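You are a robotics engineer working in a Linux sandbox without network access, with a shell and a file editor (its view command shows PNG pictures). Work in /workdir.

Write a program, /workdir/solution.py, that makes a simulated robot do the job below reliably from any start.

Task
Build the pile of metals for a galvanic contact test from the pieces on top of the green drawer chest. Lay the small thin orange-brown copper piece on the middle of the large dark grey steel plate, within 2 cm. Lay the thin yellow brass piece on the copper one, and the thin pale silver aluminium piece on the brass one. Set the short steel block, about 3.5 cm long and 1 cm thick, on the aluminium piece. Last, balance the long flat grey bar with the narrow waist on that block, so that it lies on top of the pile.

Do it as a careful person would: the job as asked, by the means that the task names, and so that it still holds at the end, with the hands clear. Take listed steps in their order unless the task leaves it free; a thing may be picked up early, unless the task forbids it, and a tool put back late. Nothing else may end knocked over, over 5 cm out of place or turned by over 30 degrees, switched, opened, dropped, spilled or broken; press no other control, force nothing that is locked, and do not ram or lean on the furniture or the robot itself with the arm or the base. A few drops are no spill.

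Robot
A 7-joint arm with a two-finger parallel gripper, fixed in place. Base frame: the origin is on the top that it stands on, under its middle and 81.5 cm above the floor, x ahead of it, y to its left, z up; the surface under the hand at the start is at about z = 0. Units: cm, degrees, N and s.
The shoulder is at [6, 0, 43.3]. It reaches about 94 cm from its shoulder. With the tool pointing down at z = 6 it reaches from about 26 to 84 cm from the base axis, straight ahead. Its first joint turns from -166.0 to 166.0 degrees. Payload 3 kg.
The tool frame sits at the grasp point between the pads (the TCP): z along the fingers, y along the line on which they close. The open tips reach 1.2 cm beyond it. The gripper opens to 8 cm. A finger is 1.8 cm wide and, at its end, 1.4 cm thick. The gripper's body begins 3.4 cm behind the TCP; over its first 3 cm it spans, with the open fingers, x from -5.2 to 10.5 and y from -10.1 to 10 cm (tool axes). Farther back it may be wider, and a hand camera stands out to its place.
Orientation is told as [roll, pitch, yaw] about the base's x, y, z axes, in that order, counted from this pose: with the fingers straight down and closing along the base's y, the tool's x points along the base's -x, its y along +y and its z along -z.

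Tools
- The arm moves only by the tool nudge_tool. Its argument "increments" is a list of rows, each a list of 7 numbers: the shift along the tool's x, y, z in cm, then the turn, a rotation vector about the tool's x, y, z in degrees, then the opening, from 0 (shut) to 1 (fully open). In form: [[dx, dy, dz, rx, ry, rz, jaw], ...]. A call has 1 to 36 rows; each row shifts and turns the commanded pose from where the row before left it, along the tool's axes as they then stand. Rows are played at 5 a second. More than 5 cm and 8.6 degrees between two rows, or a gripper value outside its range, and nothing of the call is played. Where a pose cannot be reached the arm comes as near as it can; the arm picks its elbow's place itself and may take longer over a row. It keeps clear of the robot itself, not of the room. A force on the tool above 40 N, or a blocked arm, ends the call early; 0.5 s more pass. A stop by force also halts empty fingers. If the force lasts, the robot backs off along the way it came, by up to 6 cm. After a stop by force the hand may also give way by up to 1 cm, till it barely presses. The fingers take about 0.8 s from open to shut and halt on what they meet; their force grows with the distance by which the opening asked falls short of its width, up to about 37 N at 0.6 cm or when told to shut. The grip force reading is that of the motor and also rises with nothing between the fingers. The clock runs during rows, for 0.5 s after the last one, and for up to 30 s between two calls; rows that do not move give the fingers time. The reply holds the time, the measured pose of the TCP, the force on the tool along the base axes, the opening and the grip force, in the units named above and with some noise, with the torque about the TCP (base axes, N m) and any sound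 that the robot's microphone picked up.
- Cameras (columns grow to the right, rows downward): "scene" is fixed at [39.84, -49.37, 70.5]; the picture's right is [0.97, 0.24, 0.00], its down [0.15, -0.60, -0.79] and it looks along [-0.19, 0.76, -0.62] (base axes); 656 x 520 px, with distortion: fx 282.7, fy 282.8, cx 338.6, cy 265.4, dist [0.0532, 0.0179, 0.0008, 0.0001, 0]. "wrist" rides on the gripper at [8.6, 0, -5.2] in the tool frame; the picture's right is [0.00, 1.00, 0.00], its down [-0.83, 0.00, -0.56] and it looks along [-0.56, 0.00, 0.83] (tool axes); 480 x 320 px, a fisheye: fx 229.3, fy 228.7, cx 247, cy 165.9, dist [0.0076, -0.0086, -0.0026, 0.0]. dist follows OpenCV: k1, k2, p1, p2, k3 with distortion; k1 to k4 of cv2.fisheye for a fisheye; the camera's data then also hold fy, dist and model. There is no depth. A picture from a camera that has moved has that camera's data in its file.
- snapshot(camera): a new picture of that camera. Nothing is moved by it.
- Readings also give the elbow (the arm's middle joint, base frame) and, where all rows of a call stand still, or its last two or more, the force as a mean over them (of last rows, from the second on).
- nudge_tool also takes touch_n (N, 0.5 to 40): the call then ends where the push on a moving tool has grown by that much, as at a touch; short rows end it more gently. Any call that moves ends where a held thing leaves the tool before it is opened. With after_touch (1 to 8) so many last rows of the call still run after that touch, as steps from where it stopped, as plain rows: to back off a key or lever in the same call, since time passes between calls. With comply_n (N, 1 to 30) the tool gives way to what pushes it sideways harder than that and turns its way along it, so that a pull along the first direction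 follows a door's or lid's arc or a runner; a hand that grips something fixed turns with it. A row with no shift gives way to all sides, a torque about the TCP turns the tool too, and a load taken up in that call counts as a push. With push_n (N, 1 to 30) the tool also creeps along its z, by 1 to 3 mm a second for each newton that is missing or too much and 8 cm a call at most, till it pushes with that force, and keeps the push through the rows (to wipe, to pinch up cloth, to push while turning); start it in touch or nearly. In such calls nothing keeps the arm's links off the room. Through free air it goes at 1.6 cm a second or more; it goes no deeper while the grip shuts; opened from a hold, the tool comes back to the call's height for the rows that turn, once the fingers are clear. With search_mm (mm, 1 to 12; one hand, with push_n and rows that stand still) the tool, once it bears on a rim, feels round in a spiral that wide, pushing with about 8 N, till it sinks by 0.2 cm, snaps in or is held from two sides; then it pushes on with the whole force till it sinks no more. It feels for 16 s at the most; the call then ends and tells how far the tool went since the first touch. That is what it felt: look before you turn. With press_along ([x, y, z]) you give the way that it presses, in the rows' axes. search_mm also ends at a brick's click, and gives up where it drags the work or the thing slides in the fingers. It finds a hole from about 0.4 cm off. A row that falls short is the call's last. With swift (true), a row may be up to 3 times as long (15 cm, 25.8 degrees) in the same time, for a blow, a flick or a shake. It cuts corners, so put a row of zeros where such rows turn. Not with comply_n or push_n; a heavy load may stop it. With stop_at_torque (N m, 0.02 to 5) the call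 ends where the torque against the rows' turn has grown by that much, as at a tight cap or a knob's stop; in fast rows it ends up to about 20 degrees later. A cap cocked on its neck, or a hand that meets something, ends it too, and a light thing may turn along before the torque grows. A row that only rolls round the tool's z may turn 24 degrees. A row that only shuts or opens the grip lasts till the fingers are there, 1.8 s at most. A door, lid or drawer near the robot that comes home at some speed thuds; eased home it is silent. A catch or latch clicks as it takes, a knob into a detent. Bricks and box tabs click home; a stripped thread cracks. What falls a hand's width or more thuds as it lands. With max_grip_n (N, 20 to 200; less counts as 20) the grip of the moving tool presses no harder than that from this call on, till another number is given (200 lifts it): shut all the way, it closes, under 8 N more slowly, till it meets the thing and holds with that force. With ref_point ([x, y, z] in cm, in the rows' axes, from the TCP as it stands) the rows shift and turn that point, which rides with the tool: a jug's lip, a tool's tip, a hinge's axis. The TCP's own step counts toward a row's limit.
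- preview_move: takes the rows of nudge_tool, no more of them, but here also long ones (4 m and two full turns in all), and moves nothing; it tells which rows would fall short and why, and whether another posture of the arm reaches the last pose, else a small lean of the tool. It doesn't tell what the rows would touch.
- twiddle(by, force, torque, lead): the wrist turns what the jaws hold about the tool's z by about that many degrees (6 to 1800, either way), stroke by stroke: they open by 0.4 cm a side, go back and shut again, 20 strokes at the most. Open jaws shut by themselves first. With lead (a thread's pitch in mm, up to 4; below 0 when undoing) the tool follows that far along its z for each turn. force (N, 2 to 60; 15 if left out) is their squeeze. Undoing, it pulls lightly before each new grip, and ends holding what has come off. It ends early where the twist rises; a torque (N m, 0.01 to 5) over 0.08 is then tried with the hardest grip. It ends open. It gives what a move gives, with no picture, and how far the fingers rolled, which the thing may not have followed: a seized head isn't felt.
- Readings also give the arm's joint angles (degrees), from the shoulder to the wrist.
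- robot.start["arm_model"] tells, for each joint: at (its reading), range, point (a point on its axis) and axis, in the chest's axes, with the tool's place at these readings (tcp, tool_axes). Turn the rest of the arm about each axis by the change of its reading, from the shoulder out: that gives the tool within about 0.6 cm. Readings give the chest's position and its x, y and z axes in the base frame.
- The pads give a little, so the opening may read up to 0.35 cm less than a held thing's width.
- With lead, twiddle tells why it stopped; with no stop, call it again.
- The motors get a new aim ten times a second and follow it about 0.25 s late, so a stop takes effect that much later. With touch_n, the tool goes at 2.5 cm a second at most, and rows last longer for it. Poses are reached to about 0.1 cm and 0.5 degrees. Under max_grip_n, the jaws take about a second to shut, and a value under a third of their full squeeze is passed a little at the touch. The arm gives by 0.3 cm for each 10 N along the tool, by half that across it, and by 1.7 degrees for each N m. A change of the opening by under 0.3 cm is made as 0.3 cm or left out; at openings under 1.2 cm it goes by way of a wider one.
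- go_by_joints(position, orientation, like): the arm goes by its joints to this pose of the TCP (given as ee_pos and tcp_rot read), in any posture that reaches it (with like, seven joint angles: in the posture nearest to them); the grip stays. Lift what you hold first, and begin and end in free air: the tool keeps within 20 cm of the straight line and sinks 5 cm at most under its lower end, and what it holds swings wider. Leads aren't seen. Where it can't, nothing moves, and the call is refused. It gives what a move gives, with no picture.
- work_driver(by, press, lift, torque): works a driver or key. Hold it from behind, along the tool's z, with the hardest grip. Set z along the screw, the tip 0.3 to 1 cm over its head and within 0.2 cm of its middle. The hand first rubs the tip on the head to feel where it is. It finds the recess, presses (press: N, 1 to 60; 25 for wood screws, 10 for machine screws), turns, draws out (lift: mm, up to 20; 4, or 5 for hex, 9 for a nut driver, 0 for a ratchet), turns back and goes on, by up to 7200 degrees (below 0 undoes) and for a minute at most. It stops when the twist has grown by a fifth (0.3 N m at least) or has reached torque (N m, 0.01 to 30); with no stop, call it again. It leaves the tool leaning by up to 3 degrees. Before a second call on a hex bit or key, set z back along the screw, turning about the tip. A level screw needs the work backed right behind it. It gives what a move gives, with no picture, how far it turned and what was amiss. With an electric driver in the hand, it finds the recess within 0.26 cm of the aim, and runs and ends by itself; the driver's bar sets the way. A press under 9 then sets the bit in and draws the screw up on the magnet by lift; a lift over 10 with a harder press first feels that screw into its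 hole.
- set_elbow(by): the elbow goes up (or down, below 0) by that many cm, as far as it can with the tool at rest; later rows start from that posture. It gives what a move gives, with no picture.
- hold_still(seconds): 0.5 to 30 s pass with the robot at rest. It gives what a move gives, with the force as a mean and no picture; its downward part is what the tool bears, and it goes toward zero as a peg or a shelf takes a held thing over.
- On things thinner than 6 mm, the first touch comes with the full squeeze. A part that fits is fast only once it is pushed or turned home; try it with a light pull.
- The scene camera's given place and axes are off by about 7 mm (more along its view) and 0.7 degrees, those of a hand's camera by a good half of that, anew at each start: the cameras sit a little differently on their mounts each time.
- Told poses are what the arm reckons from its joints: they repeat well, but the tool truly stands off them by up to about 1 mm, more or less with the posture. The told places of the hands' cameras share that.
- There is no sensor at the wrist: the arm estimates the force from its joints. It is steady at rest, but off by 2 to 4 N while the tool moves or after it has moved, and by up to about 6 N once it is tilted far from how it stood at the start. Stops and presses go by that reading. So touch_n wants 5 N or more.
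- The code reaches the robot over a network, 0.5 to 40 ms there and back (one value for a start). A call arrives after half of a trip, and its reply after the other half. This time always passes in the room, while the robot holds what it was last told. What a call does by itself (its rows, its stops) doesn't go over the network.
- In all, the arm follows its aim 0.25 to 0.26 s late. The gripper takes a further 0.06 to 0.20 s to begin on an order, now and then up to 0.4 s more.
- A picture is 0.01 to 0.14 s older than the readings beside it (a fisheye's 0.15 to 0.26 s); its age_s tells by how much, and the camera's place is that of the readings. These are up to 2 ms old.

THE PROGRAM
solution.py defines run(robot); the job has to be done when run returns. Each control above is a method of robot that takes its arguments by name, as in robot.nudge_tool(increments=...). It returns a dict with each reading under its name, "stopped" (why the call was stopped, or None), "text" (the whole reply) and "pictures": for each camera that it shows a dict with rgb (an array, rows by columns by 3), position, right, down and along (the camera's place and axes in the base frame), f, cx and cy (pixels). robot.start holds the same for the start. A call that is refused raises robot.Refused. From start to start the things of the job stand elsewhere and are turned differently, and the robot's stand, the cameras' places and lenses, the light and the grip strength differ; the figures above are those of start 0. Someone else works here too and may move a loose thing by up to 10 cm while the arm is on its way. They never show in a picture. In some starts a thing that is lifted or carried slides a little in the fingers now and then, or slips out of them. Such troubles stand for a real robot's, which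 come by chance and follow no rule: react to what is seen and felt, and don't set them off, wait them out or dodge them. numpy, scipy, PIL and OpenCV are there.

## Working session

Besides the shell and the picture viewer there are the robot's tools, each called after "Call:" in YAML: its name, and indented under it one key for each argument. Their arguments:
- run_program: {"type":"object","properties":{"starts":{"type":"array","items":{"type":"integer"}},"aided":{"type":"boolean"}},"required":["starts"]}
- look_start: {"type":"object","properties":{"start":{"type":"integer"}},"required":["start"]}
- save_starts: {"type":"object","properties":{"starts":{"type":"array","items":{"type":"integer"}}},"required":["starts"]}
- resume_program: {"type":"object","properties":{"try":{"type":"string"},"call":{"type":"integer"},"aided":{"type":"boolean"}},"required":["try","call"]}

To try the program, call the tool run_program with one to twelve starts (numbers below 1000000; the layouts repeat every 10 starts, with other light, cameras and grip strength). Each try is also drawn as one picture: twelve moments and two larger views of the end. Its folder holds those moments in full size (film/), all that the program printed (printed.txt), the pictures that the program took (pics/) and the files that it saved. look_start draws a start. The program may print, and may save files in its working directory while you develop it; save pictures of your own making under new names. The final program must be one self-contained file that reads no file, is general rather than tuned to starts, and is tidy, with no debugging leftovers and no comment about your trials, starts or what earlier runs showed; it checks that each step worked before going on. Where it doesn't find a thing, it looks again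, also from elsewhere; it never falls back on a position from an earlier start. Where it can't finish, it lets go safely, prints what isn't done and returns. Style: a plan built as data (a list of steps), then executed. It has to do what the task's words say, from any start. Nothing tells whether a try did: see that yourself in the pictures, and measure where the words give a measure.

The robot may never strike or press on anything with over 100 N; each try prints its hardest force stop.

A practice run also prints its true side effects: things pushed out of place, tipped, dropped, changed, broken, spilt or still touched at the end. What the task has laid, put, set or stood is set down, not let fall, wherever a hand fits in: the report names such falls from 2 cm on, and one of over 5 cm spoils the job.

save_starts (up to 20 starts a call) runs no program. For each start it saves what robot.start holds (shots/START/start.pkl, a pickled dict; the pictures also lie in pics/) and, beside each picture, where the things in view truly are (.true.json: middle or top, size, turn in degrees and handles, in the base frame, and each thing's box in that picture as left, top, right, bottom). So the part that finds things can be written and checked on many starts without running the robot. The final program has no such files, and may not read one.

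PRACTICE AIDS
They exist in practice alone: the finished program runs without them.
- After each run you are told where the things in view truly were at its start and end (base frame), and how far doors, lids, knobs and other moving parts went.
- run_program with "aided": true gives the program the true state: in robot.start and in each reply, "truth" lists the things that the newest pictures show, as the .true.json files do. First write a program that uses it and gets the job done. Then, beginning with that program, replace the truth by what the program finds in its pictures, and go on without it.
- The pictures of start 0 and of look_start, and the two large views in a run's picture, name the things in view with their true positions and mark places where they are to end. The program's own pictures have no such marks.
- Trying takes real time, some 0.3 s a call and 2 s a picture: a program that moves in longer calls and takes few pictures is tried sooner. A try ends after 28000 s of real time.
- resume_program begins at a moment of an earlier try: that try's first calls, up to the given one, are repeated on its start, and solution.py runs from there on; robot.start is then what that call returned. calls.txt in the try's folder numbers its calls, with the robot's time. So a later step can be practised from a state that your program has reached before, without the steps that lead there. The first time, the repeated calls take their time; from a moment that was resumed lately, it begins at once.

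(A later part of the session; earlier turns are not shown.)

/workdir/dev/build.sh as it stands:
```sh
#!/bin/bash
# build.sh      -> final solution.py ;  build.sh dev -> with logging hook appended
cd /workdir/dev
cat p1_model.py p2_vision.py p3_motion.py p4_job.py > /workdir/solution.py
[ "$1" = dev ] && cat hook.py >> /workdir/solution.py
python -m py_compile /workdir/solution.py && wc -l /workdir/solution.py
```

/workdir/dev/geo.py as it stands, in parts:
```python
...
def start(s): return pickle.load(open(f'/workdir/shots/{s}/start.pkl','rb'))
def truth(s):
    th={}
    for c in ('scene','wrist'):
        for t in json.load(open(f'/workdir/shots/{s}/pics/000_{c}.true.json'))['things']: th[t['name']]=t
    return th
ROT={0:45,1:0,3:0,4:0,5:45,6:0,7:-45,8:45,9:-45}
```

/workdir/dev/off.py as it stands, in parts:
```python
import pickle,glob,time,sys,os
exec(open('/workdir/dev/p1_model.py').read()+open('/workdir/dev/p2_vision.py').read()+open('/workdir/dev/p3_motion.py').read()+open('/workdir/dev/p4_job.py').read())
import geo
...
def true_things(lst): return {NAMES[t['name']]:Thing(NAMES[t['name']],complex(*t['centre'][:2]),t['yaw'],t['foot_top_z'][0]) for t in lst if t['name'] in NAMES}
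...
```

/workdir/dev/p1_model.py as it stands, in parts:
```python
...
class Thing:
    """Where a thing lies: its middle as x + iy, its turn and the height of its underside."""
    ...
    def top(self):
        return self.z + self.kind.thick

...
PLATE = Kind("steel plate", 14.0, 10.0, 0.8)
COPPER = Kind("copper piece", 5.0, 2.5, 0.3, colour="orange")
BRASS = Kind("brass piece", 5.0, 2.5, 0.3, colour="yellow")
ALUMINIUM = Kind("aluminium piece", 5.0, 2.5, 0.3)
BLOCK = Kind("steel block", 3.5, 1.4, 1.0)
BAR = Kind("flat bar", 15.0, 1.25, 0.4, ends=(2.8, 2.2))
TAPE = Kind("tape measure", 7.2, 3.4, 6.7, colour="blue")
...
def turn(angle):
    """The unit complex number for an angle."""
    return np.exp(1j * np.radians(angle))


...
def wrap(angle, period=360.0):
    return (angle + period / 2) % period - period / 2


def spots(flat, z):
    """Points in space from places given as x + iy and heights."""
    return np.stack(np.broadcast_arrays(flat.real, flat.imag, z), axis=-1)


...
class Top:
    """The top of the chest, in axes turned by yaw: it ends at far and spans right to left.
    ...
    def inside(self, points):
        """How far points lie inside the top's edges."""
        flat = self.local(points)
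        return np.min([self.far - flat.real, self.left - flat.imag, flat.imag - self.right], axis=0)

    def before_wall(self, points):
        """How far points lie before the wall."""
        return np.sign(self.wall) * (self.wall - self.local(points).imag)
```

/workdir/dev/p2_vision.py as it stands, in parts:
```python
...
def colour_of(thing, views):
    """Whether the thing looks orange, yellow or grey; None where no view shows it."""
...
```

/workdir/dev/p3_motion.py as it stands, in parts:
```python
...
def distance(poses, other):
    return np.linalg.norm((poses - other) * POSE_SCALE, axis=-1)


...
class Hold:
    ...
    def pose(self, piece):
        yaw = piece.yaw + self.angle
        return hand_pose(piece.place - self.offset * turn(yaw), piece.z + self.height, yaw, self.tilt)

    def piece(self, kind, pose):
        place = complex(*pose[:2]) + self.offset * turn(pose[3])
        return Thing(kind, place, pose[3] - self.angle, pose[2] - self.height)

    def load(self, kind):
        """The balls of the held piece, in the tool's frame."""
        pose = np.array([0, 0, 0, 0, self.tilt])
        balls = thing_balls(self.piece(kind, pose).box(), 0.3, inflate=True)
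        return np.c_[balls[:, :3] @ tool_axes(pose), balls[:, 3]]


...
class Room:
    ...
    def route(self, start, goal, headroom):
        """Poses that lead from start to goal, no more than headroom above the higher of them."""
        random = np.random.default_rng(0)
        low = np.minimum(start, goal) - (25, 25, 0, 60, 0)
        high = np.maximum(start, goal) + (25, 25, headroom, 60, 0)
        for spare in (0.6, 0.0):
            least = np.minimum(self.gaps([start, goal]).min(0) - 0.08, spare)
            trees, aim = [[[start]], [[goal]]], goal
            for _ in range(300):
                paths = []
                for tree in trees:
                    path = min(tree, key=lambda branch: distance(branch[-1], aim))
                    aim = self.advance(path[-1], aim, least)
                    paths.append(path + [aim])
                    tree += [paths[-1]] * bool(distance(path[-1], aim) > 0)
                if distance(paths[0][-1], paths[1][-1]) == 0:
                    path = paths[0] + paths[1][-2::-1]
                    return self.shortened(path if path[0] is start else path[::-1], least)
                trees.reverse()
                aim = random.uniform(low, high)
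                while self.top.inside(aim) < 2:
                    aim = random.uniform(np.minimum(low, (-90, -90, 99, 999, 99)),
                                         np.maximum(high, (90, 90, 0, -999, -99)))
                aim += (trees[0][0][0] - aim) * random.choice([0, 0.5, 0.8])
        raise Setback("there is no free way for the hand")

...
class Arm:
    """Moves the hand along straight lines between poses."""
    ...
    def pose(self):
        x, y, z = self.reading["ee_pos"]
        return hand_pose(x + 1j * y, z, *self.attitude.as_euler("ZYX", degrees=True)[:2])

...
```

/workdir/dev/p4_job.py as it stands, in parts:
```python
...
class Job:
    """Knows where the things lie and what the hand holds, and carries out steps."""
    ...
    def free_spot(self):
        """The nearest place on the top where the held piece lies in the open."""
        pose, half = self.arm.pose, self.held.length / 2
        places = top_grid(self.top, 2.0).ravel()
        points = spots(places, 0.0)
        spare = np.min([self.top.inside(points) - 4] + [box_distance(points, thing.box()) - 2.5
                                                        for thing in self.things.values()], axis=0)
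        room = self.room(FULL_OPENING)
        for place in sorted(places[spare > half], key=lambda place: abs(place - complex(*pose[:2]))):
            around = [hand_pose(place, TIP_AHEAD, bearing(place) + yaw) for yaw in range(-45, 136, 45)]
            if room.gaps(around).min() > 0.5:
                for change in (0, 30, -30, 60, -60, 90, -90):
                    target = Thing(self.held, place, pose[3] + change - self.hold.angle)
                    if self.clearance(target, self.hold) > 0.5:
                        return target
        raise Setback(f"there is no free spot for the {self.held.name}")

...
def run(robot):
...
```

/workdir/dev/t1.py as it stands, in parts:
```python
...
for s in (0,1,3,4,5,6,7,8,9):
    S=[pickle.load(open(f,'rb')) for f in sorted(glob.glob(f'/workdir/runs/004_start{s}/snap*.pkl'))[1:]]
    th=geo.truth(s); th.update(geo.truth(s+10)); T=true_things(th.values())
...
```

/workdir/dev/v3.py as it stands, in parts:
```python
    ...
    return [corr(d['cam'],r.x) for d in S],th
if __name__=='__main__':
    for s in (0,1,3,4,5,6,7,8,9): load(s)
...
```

```bash
cd /workdir/dev; python - <<'EOF'
s=open('p3_motion.py').read()
s=s.replace('''        low = np.minimum(start, goal) - (25, 25, 0, 60, 0)
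        high = np.maximum(start, goal) + (25, 25, headroom, 60, 0)
''','''        low = [10, self.top.right + 2, *(np.minimum(start, goal)[2:] - (0, 60, 0))]
        high = [self.top.far - 2, self.top.left - 2, *(np.maximum(start, goal)[2:] + (headroom, 60, 0))]
''')
s=s.replace('''                while self.top.inside(aim) < 2:
                    aim = random.uniform(np.minimum(low, (-90, -90, 99, 999, 99)),
                                         np.maximum(high, (90, 90, 0, -999, -99)))
''','''                aim[:2] = spots(complex(*aim[:2]) * turn(self.top.yaw), 0.0)[:2]
''')
open('p3_motion.py','w').write(s)
EOF
cat > fake.py <<'EOF'
"""kinematic dry run of the planner with true places"""
from off import *
class Ref(Exception): pass
class FakeRobot:
    Refused=Ref
    def __init__(s,d): s.start=d
def dry(d,T,top,verbose=True):
    world=dict(T); log=[]
    def setpose(arm,p):
        arm.reading=dict(arm.reading,ee_pos=list(p[:3]),tcp_rot=list(Rotation.from_euler('ZY',p[3:],degrees=True).as_euler('xyz',degrees=True)),stopped=None)
    J={}
    def move(arm,goal,pace):
        rows=np.array(arm.rows(goal,pace)); assert np.linalg.norm(rows[:,:3],axis=1).max()<=5 and np.linalg.norm(rows[:,3:6],axis=1).max()<=8.6
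        log.append(goal); setpose(arm,goal)
        if verbose>1: print('      move',goal.round(1))
    def touch(arm,e,l): p=arm.pose; p[2]=e; setpose(arm,p); return True
    def opening(arm,o):
        arm.opening=o; job=J['j']; w=o
        if o==0:
            k=min(world,key=lambda k:abs(world[k].place-complex(*arm.pose[:2]))-world[k].z+9*(k==PLATE)); t=world.pop(k); J['k']=k
            a=wrap(arm.pose[3]-t.yaw,180); w=k.length if abs(abs(a)-90)<5 else k.width
            if verbose: print('   grip',k.name,arm.pose.round(1),'angle %.0f'%a)
        elif job.held:
            t=job.hold.piece(job.held,arm.pose); world[job.held]=replace(t,z=max([0]+[q.top for q in world.values() if abs(q.place-t.place)<1]))
            if verbose: print('   release',arm.pose.round(1),'yaw %.0f'%t.yaw)
        arm.reading=dict(arm.reading,width=w)
    Arm.move=move; Arm.touch_down=touch; Arm.set_opening=opening; Arm.straighten=lambda a,p:setpose(a,p); Arm.picture=lambda a:None
    def view(job,c,o=None): J['j']=job; return None
    Job.view=view; Job.measure_hold=lambda j,v:None
    g=globals(); import off
    off.find_top=lambda v,t:top; off.find_mount=lambda v,t:0
    Job.calibrate=lambda j,v:None
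    def stock(j,v): j.things=dict(world)
    Job.take_stock=stock
    off.fit=lambda t,v,reach=0,twist=0:(world[t.kind],1.); off.colour_of=lambda t,v:t.kind.colour
    out=[]
    off.print=lambda *a:(out.append(a[0]),verbose and print(*a))
    t=time.time(); off.run(FakeRobot(d)); 
    return out,len(log),time.time()-t
if __name__=='__main__':
    for s in map(int,sys.argv[2:]):
        th=geo.truth(s); th.update(geo.truth(s+10))
        for f in glob.glob(f'/workdir/runs/004_start{s}/snap*.pkl'): th.update({t['name']:t for t in pickle.load(open(f,'rb'))['truth']})
        T=true_things(th.values()); sh=5*(s==3)
        print('== start',s); print(dry(geo.start(s),T,Top(geo.ROT[s],85,-18.3+sh,26+sh,30.2+sh),int(sys.argv[1]))[1:])
EOF
python fake.py 1 0 1 3 4 5 6 7 8 9 2>&1 | cut -c1-150
```

```text
== start 0
   grip copper piece [ 48.1  35.9   1.3 135.    0. ] angle 0
   release [  8.6  35.6   2.2 107.    0. ] yaw -73
The copper piece lies on the steel plate.
   grip brass piece [36.3 20.1  1.3 61.   0. ] angle 0
   release [  8.6  35.6   2.5 107.    0. ] yaw -73
The brass piece lies on the copper piece.
   grip aluminium piece [26.3  9.2  1.4 -9.   8. ] angle -90
   release [  8.7  35.3   2.9 107.    8. ] yaw 17
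The aluminium piece lies on the brass piece.
   grip steel block [ 15.2  45.6   1.3 154.    0. ] angle -75
Looking again: the steel block needs a better grip.
   release [ 22.   33.1   1.4 154.    0. ] yaw 49
   grip steel block [ 22.   33.1   1.3 139.    0. ] angle -90
   release [  8.6  35.6   3.1 107.    0. ] yaw 17
The steel block lies on the aluminium piece.
   grip flat bar [ 34.1  44.6   1.3 142.    0. ] angle 0
   release [  8.6  35.6   4.1 107.    0. ] yaw 107
The flat bar lies on the steel block.
(109, 3.6666176319122314)
== start 1
   grip copper piece [34.4 -8.3  1.3 90.   0. ] angle 0
   release [52.5 16.8  2.2 81.   0. ] yaw -99
The copper piece lies on the steel plate.
   grip brass piece [46.  -8.8  1.3 34.   0. ] angle 0
   release [52.5 16.8  2.5 81.   0. ] yaw -99
The brass piece lies on the copper piece.
   grip aluminium piece [ 35.7  12.1   1.3 148.    0. ] angle 0
   release [52.5 16.8  2.8 81.   0. ] yaw -99
The aluminium piece lies on the brass piece.
   grip steel block [ 25.6  -5.    1.5 143.  -16. ] angle 0
   release [ 52.5  16.9   3.3  81.  -16. ] yaw 81
The steel block lies on the aluminium piece.
   grip flat bar [ 63.4  -7.8   1.3 -46.    0. ] angle 0
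   release [52.5 16.8  4.1 81.   0. ] yaw 81
The flat bar lies on the steel block.
(87, 2.779301404953003)
== start 3
   grip copper piece [ 45.7 -10.3   1.3  90.    0. ] angle 0
   release [ 29.6   9.7   2.2 -17.    0. ] yaw -197
The copper piece lies on the steel plate.
   grip brass piece [ 30.1  -9.2   1.3 105.    0. ] angle 0
   release [ 29.6   9.7   2.5 -17.    0. ] yaw -197
The brass piece lies on the copper piece.
   grip aluminium piece [27.3 -1.6  1.4  3.   8. ] angle -0
   release [ 29.3   9.8   2.9 -17.    8. ] yaw -17
The aluminium piece lies on the brass piece.
   grip steel block [49.2 24.2  1.3 45.   0. ] angle -0
   release [ 30.4   9.4   3.1 163.    0. ] yaw 163
The steel block lies on the aluminium piece.
   grip flat bar [60.9 18.6  1.3 37.   0. ] angle -0
   release [ 29.6   9.7   4.1 -17.    0. ] yaw -17
The flat bar lies on the steel block.
(80, 2.355243444442749)
== start 4
   grip copper piece [ 37.6 -12.4   1.3  90.    0. ] angle 0
   release [ 43.9  19.7   2.2 103.    0. ] yaw -77
The copper piece lies on the steel plate.
   grip brass piece [ 29.  -15.6   1.3 -46.    0. ] angle 0
   release [ 43.6  20.9   2.5 103.    0. ] yaw -77
The brass piece lies on the copper piece.
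   grip aluminium piece [ 25.8  -0.9   1.5 146.  -16. ] angle 0
   release [ 43.3  22.2   3.  103.  -16. ] yaw 103
The aluminium piece lies on the brass piece.
   grip steel block [ 26.9  22.4   1.4 104.   -8. ] angle -90
   release [ 43.5  21.2   3.2 103.   -8. ] yaw -167
The steel block lies on the aluminium piece.
   grip flat bar [ 52.6  -5.3   1.3 161.    0. ] angle 0
   release [43.  19.9  4.1 58.   0. ] yaw 58
The flat bar lies on the steel block.
(89, 3.438638925552368)
== start 5
   grip copper piece [ 59.2  49.4   1.3 135.    0. ] angle 0
   release [32.1 45.7  2.2 90.   0. ] yaw -90
The copper piece lies on the steel plate.
   grip brass piece [ 23.8  17.5   1.4 174.   -8. ] angle -90
   release [ 31.8  45.7   2.6 180.   -8. ] yaw -90
The brass piece lies on the copper piece.
   grip aluminium piece [21.6 38.1  1.3 32.   0. ] angle 0
   release [32.1 45.7  2.8 90.   0. ] yaw 90
The aluminium piece lies on the brass piece.
   grip steel block [11.3 21.1  1.6 74.  48. ] angle 25
Looking again: the steel block needs a better grip.
Looking again: there is no free spot for the steel block.
Looking again: there is no free spot for the steel block.
Looking again: there is no free spot for the steel block.
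Looking again: there is no free spot for the steel block.
Looking again: there is no free spot for the steel block.
Looking again: there is no free spot for the steel block.
Looking again: there is no free spot for the steel block.
Looking again: there is no free spot for the steel block.
Looking again: there is no free spot for the steel block.
Looking again: there is no free spot for the steel block.
Looking again: there is no free spot for the steel block.
Looking again: there is no free spot for the steel block.
Looking again: there is no free spot for the steel block.
Looking again: there is no free spot for the steel block.
Looking again: there is no free spot for the steel block.
Looking again: there is no free spot for the steel block.
Looking again: there is no free spot for the steel block.
Looking again: there is no free spot for the steel block.
Looking again: there is no free spot for the steel block.
   release [12.2 24.   1.6 74.  48. ] yaw -131
Not done: the steel block is not on the aluminium piece.
Not done: the flat bar is not on the steel block.
(70, 50.07716083526611)
== start 6
   grip copper piece [74.2 -8.8  1.3 90.   0. ] angle 0
   release [ 50.7 -11.    2.2  -1.    0. ] yaw -181
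The copper piece lies on the steel plate.
   grip brass piece [ 25.6   2.5   1.5 -34.   16. ] angle -0
   release [ 50.6 -11.    2.7  -1.   16. ] yaw -1
The brass piece lies on the copper piece.
   grip aluminium piece [28.8  8.6  1.3  9.   0. ] angle 0
   release [ 51.9 -11.    2.8  -1.    0. ] yaw -1
The aluminium piece lies on the brass piece.
   grip steel block [35.4  1.8  1.3 17.   0. ] angle 0
   release [ 50.7 -11.    3.1  -1.    0. ] yaw -1
The steel block lies on the aluminium piece.
   grip flat bar [73.1 13.6  1.3 57.   0. ] angle 0
   release [ 50.7 -11.    4.1  -1.    0. ] yaw -1
The flat bar lies on the steel block.
(86, 2.9597299098968506)
== start 7
   grip copper piece [ 50.6 -56.1   1.3  45.    0. ] angle 0
   release [ 40.7 -20.8   2.2 -38.    0. ] yaw -218
The copper piece lies on the steel plate.
   grip brass piece [  5.1 -21.7   1.5 -55.   16. ] angle -90
   release [  40.8  -20.7    2.7 -128.    16. ] yaw -218
The brass piece lies on the copper piece.
   grip aluminium piece [ 14.7 -34.6   1.3  40.    0. ] angle 0
   release [ 40.7 -20.8   2.8 -38.    0. ] yaw -218
The aluminium piece lies on the brass piece.
   grip steel block [ 33.7 -32.    1.3 -11.    0. ] angle 0
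   release [ 40.7 -20.8   3.1 -38.    0. ] yaw -218
The steel block lies on the aluminium piece.
   grip flat bar [ 54.8 -40.3   1.3 147.    0. ] angle 0
   release [ 40.7 -20.8   4.1 -38.    0. ] yaw -38
The flat bar lies on the steel block.
(86, 2.6201913356781006)
== start 8
   grip copper piece [ 59.   45.2   1.3 135.    0. ] angle 0
   release [23.5 39.   2.2 34.   0. ] yaw -146
The copper piece lies on the steel plate.
   grip brass piece [43.  25.7  1.3  7.   0. ] angle 0
   release [23.5 39.   2.5 34.   0. ] yaw -146
The brass piece lies on the copper piece.
   grip aluminium piece [27.5  3.6  1.4 -2.   8. ] angle -90
   release [ 23.7  38.7   2.9 124.    8. ] yaw 34
The aluminium piece lies on the brass piece.
   grip steel block [ 34.7  26.9   1.3 176.    0. ] angle 0
   release [23.5 39.   3.1 34.   0. ] yaw 34
The steel block lies on the aluminium piece.
   grip flat bar [44.4 64.7  1.3 -2.   0. ] angle 0
   release [23.5 39.   4.1 34.   0. ] yaw 34
The flat bar lies on the steel block.
(83, 2.5737383365631104)
== start 9
   grip copper piece [ 39.9 -61.4   1.3  45.    0. ] angle 0
   release [ 30.9 -47.    2.2  81.    0. ] yaw -99
The copper piece lies on the steel plate.
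   grip brass piece [ 30.8 -24.2   1.3 -76.    0. ] angle -90
   release [ 30.9 -47.    2.5 -24.    0. ] yaw -114
The brass piece lies on the copper piece.
   grip aluminium piece [  14.9  -19.3    1.5 -111.    16. ] angle 90
   release [ 31.3 -47.2   3.  -24.   16. ] yaw -294
The aluminium piece lies on the brass piece.
   grip steel block [ 24.2  -6.9   1.5 -15.   16. ] angle -90
   release [ 30.8 -46.9   3.3 -24.   16. ] yaw -294
The steel block lies on the aluminium piece.
   grip flat bar [ 37.9 -31.4   1.5   2.   16. ] angle 0
   release [ 30.8 -47.1   4.3  66.   16. ] yaw -114
The flat bar lies on the steel block.
(96, 3.4825425148010254)
```

```bash
cd /workdir/dev; sed -i 's/if self.clearance(target, self.hold) > 0.5:/if self.clearance(target, self.hold) > 0:/' p4_job.py; python fake.py 2 5 2>&1 | cut -c1-150 | tail -62
cat > hook.py <<'EOF'


# ======== dev hook (not part of the final program)
import pickle as _pk, time as _tm
_log = open('log.txt', 'w', buffering=1)
def _say(*a): _log.write(' '.join(str(x) for x in a) + '\n')
_N = {'copper coupon': COPPER, 'brass coupon': BRASS, 'aluminium coupon': ALUMINIUM, 'mould base plate': PLATE, 'gauge block': BLOCK, 'tensile bar': BAR, 'tape measure': TAPE}
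_truth = {}
_state = {'job': None, 'n': 0, 'last': None}
def _fmt(t): return '%s(%.2f %.2f y%.1f z%.2f)' % (t.kind.name[:7], t.place.real, t.place.imag, t.yaw, t.z) if t else 'None'
def _err(t):
    r = _truth.get(t.kind) if t else None
    if not r: return ''
    d = t.place - r.place
    return 'err(%.2f %.2f y%.1f z%.2f)' % (d.real, d.imag, wrap(t.yaw - r.yaw, 180), t.z - r.z)
class _Proxy:
    def __init__(s, r): s._r = r; s.start = r.start; s.Refused = r.Refused; s._see(r.start)
    def _see(s, r):
        for t in r.get('truth') or []:
            if t['name'] in _N:
                k = _N[t['name']]; new = Thing(k, complex(*t['centre'][:2]), t['yaw'], t['foot_top_z'][0]); old = _truth.get(k)
                if old and (abs(old.place - new.place) > .05 or abs(wrap(old.yaw - new.yaw, 180)) > 1 or abs(old.z - new.z) > .05) and not (_state['job'] and _state['job'].held == k):
                    _say('   TRUTH moved', _fmt(old), '->', _fmt(new), t['foot_top_z'])
                _truth[k] = new
    def __getattr__(s, name):
        def call(**k):
            r = getattr(s._r, name)(**k); s._see(r); _state['n'] += 1
            if name == 'snapshot':
                j = _state['job']
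                _pk.dump(dict(cam=r['pictures'][k['camera']], truth=r.get('truth'), last=_state['last'], mount=j.mount, top=vars(j.top), held=j.held and j.held.name,
                              hold=j.hold and vars(j.hold)), open('snap%03d.pkl' % _state['n'], 'wb'))
                _say(_state['n'], 'snapshot')
            elif 'ee_pos' in r:
                _state['last'] = {a: b for a, b in r.items() if a not in ('pictures', 'truth')}
                if name != 'hold_still':
                    j = _state['job']
                    _say(_state['n'], name[:5], len(k.get('increments', [])), 'touch' * ('touch_n' in k), r['ee_pos'], r['tcp_rot'], 'F', r['contact_force'], 'w', r['width'], r['grip_force'],
                         [round(x) for x in r['joint angles']], 'elbow-wall %.0f' % j.top.before_wall(np.array(r['elbow'])), 't', r['clock'], r['stopped'] or '', r.get('sound') or '')
            return r
        return call
def _wrap(cls, name, before=None, after=None):
    f = getattr(cls, name)
    def g(self, *a, **k):
        if before: before(self, *a, **k)
        r = f(self, *a, **k)
        if after: after(self, r, *a, **k)
        return r
    setattr(cls, name, g)
_wrap(Job, '__init__', before=lambda j, r: _state.update(job=None), after=lambda j, r, *a: (_state.update(job=j), _say('TOP', j.top)))
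_wrap(Job, 'calibrate', after=lambda j, r, *a: _say('CALIB', j.mount.round(2), j.top))
_wrap(Job, 'take_stock', after=lambda j, r, *a: [_say('STOCK', _fmt(t), _err(t)) for t in j.things.values()])
_wrap(Job, 'choose_hold', after=lambda j, r, p, s: _say('HOLD', p.kind.name, r[0], np.round(r[1][0] - r[1][2], 1)))
_wrap(Job, 'set_down', before=lambda j, t: _say('SET', _fmt(t), j.hold, j.hold.pose(t).round(2)))
_wrap(Arm, 'move', after=lambda a, r, goal, pace: distance(a.pose, goal) > .15 and _say('   miss', (a.pose - goal).round(2)))
_fit, _search = fit, search
def fit(guess, views, reach=0.6, twist=6.0):
    t, s = _fit(guess, views, reach, twist)
    if reach > 1: _say('   FIT', _fmt(t), 'score %.2f' % s, colour_of(t, views), 'moved %.2f' % abs(t.place - guess.place), _err(t))
    return t, s
def search(kind, views, top, supports):
    m = _search(kind, views, top, supports)
    _say('   SEARCH', ' | '.join('%s %.2f' % (_fmt(t), s) for t, s in m[:3]))
    return m
_print = print
def print(*a): _say('PRINT', *a); _print(*a)
_run = run
def run(robot):
    t = _tm.process_time(); _run(_Proxy(robot)); _say('cpu', _tm.process_time() - t)
EOF
./build.sh dev
```

```text
      move [12.2 24.  13.  74.  48. ]
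      move [16.1 25.5  5.  66.7 48. ]
      move [12.2 24.   4.5 74.  48. ]
      move [11.3 21.1  2.  74.  48. ]
      move [11.3 21.1  1.6 74.  48. ]
   grip steel block [11.3 21.1  1.6 74.  48. ] angle 25
      move [11.3 21.1  2.  74.  48. ]
      move [12.2 24.   4.5 74.  48. ]
Looking again: the steel block needs a better grip.
      move [17.1 34.4  5.2 74.  48. ]
      move [17.1 34.4  2.2 74.  48. ]
      move [17.1 34.4  1.7 74.  48. ]
   release [17.1 34.4  1.7 74.  48. ] yaw -131
      move [17.1 34.4  4.7 74.  48. ]
      move [17.1 34.4 13.  74.  48. ]
      move [29.1 34.5 24.  74.   0. ]
      move [ 23.4  40.2  21.  -30.    0. ]
      move [ 39.7  56.5  21.  -30.    0. ]
      move [43.7 49.2 21.  60.   0. ]
      move [29.1 34.5 21.  60.   0. ]
      move [ 34.8  28.9  21.  150.    0. ]
      move [ 49.6  46.6  21.  150.    0. ]
      move [ 40.5  45.9  21.  240.    0. ]
      move [ 27.5  32.9  21.  240.    0. ]
      move [ 29.1  34.5  24.  240.    0. ]
      move [16.4 33.1 13.  49.   0. ]
      move [16.4 33.1  7.9 49.   0. ]
      move [16.4 33.1  4.2 49.   0. ]
      move [16.4 33.1  1.7 49.   0. ]
      move [16.4 33.1  1.3 49.   0. ]
   grip steel block [16.4 33.1  1.3 49.   0. ] angle 0
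      move [16.4 33.1  1.7 49.   0. ]
      move [16.4 33.1  4.2 49.   0. ]
      move [32.1 48.7  4.9 90.   0. ]
      move [32.1 45.7  4.9 90.   0. ]
      move [32.1 45.7  3.6 90.   0. ]
      move [32.1 45.7  3.1 90.   0. ]
   release [32.1 45.7  3.1 90.   0. ] yaw -90
      move [32.1 45.7  6.1 90.   0. ]
      move [32.1 45.7  9.6 90.   0. ]
The steel block lies on the aluminium piece.
      move [32.1 45.7 13.  90.   0. ]
      move [29.1 34.5 24.  90.   0. ]
      move [ 39.4  61.7  13.  163.    0. ]
      move [ 39.4  61.7  10.2 163.    0. ]
      move [ 39.4  61.7   4.2 163.    0. ]
      move [ 39.4  61.7   1.7 163.    0. ]
      move [ 39.4  61.7   1.3 163.    0. ]
   grip flat bar [ 39.4  61.7   1.3 163.    0. ] angle 0
      move [ 39.4  61.7   1.7 163.    0. ]
      move [ 39.4  61.7   4.2 163.    0. ]
      move [ 42.   58.    4.4 138.7   0. ]
      move [37.1 45.7  4.9 90.   0. ]
      move [32.1 45.7  4.9 90.   0. ]
      move [32.1 45.7  4.6 90.   0. ]
      move [32.1 45.7  4.1 90.   0. ]
   release [32.1 45.7  4.1 90.   0. ] yaw 90
      move [32.1 45.7  7.1 90.   0. ]
      move [32.1 45.7 12.8 90.   0. ]
The flat bar lies on the steel block.
      move [29.1 34.5 24.  90.   0. ]
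(112, 4.7388756275177)
1288 /workdir/solution.py
```

Call:
run_program:
  starts: [1]
  aided: true

```text
start 1: the program ran to its end; ended at 294 s after 222 calls; force stops 0; side effects: none; picture: runs/006_start1/film.png
truly, at the start (base frame, cm): copper coupon middle [34.4, -8.3, 0.2], turned -90.0 degrees; mould base plate middle [52.5, 16.8, 0.4], turned 171.0 degrees; brass coupon middle [46.0, -8.8, 0.2], turned -146.0 degrees; aluminium coupon middle [35.7, 12.1, 0.2], turned -32.0 degrees; gauge block middle [25.7, -5.1, 0.5], turned 143.0 degrees; tensile bar middle [63.4, -7.8, 0.2], turned -46.0 degrees; tape measure middle [72.6, -12.7, 3.3], turned -43.0 degrees; specimen archive drawer A2 middle [60.6, -4.9, -11.1], slid to 0.0 (shut 0.0, open 33.5)
truly, at the end (base frame, cm): mould base plate middle [52.5, 16.8, 0.4], turned 171.0 degrees; aluminium coupon middle [52.4, 16.8, 1.5], turned -99.0 degrees; gauge block middle [52.3, 16.9, 2.2], turned 80.0 degrees; tensile bar middle [52.4, 17.0, 2.9], turned 80.0 degrees; tape measure middle [72.6, -12.7, 3.3], turned -43.0 degrees; specimen archive drawer A2 middle [60.6, -4.9, -11.1], slid to 0.0 (shut 0.0, open 33.5)
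truly, parts that move: specimen archive drawer A2 slides from 0 (shut) to 335 (open) mm: 0 at the start, 0 to 0 on the way, 0 at the end; specimen archive drawer A1 slides from 0 (shut) to 335 (open) mm: 0 at the start, 0 to 0 on the way, 0 at the end; specimen archive drawer A3 slides from 0 (shut) to 335 (open) mm: 0 at the start, 0 to 0 on the way, 0 at the end; specimen archive drawer A4 slides from 0 (shut) to 335 (open) mm: 0 at the start, 0 to 0 on the way, 0 at the end; specimen archive drawer A5 slides from 0 (shut) to 335 (open) mm: 0 at the start, 0 to 0 on the way, 0 at the end; specimen archive drawer A6 slides from 0 (shut) to 335 (open) mm: 0 at the start, 0 to 0 on the way, 0 at the end
Looking again: stopped in row 17: the arm was blocked; the commanded pose is now the measured one.
The copper piece lies on the steel plate.
The brass piece lies on the copper piece.
The aluminium piece lies on the brass piece.
The steel block lies on the aluminium piece.
The flat bar lies on the steel block.
```

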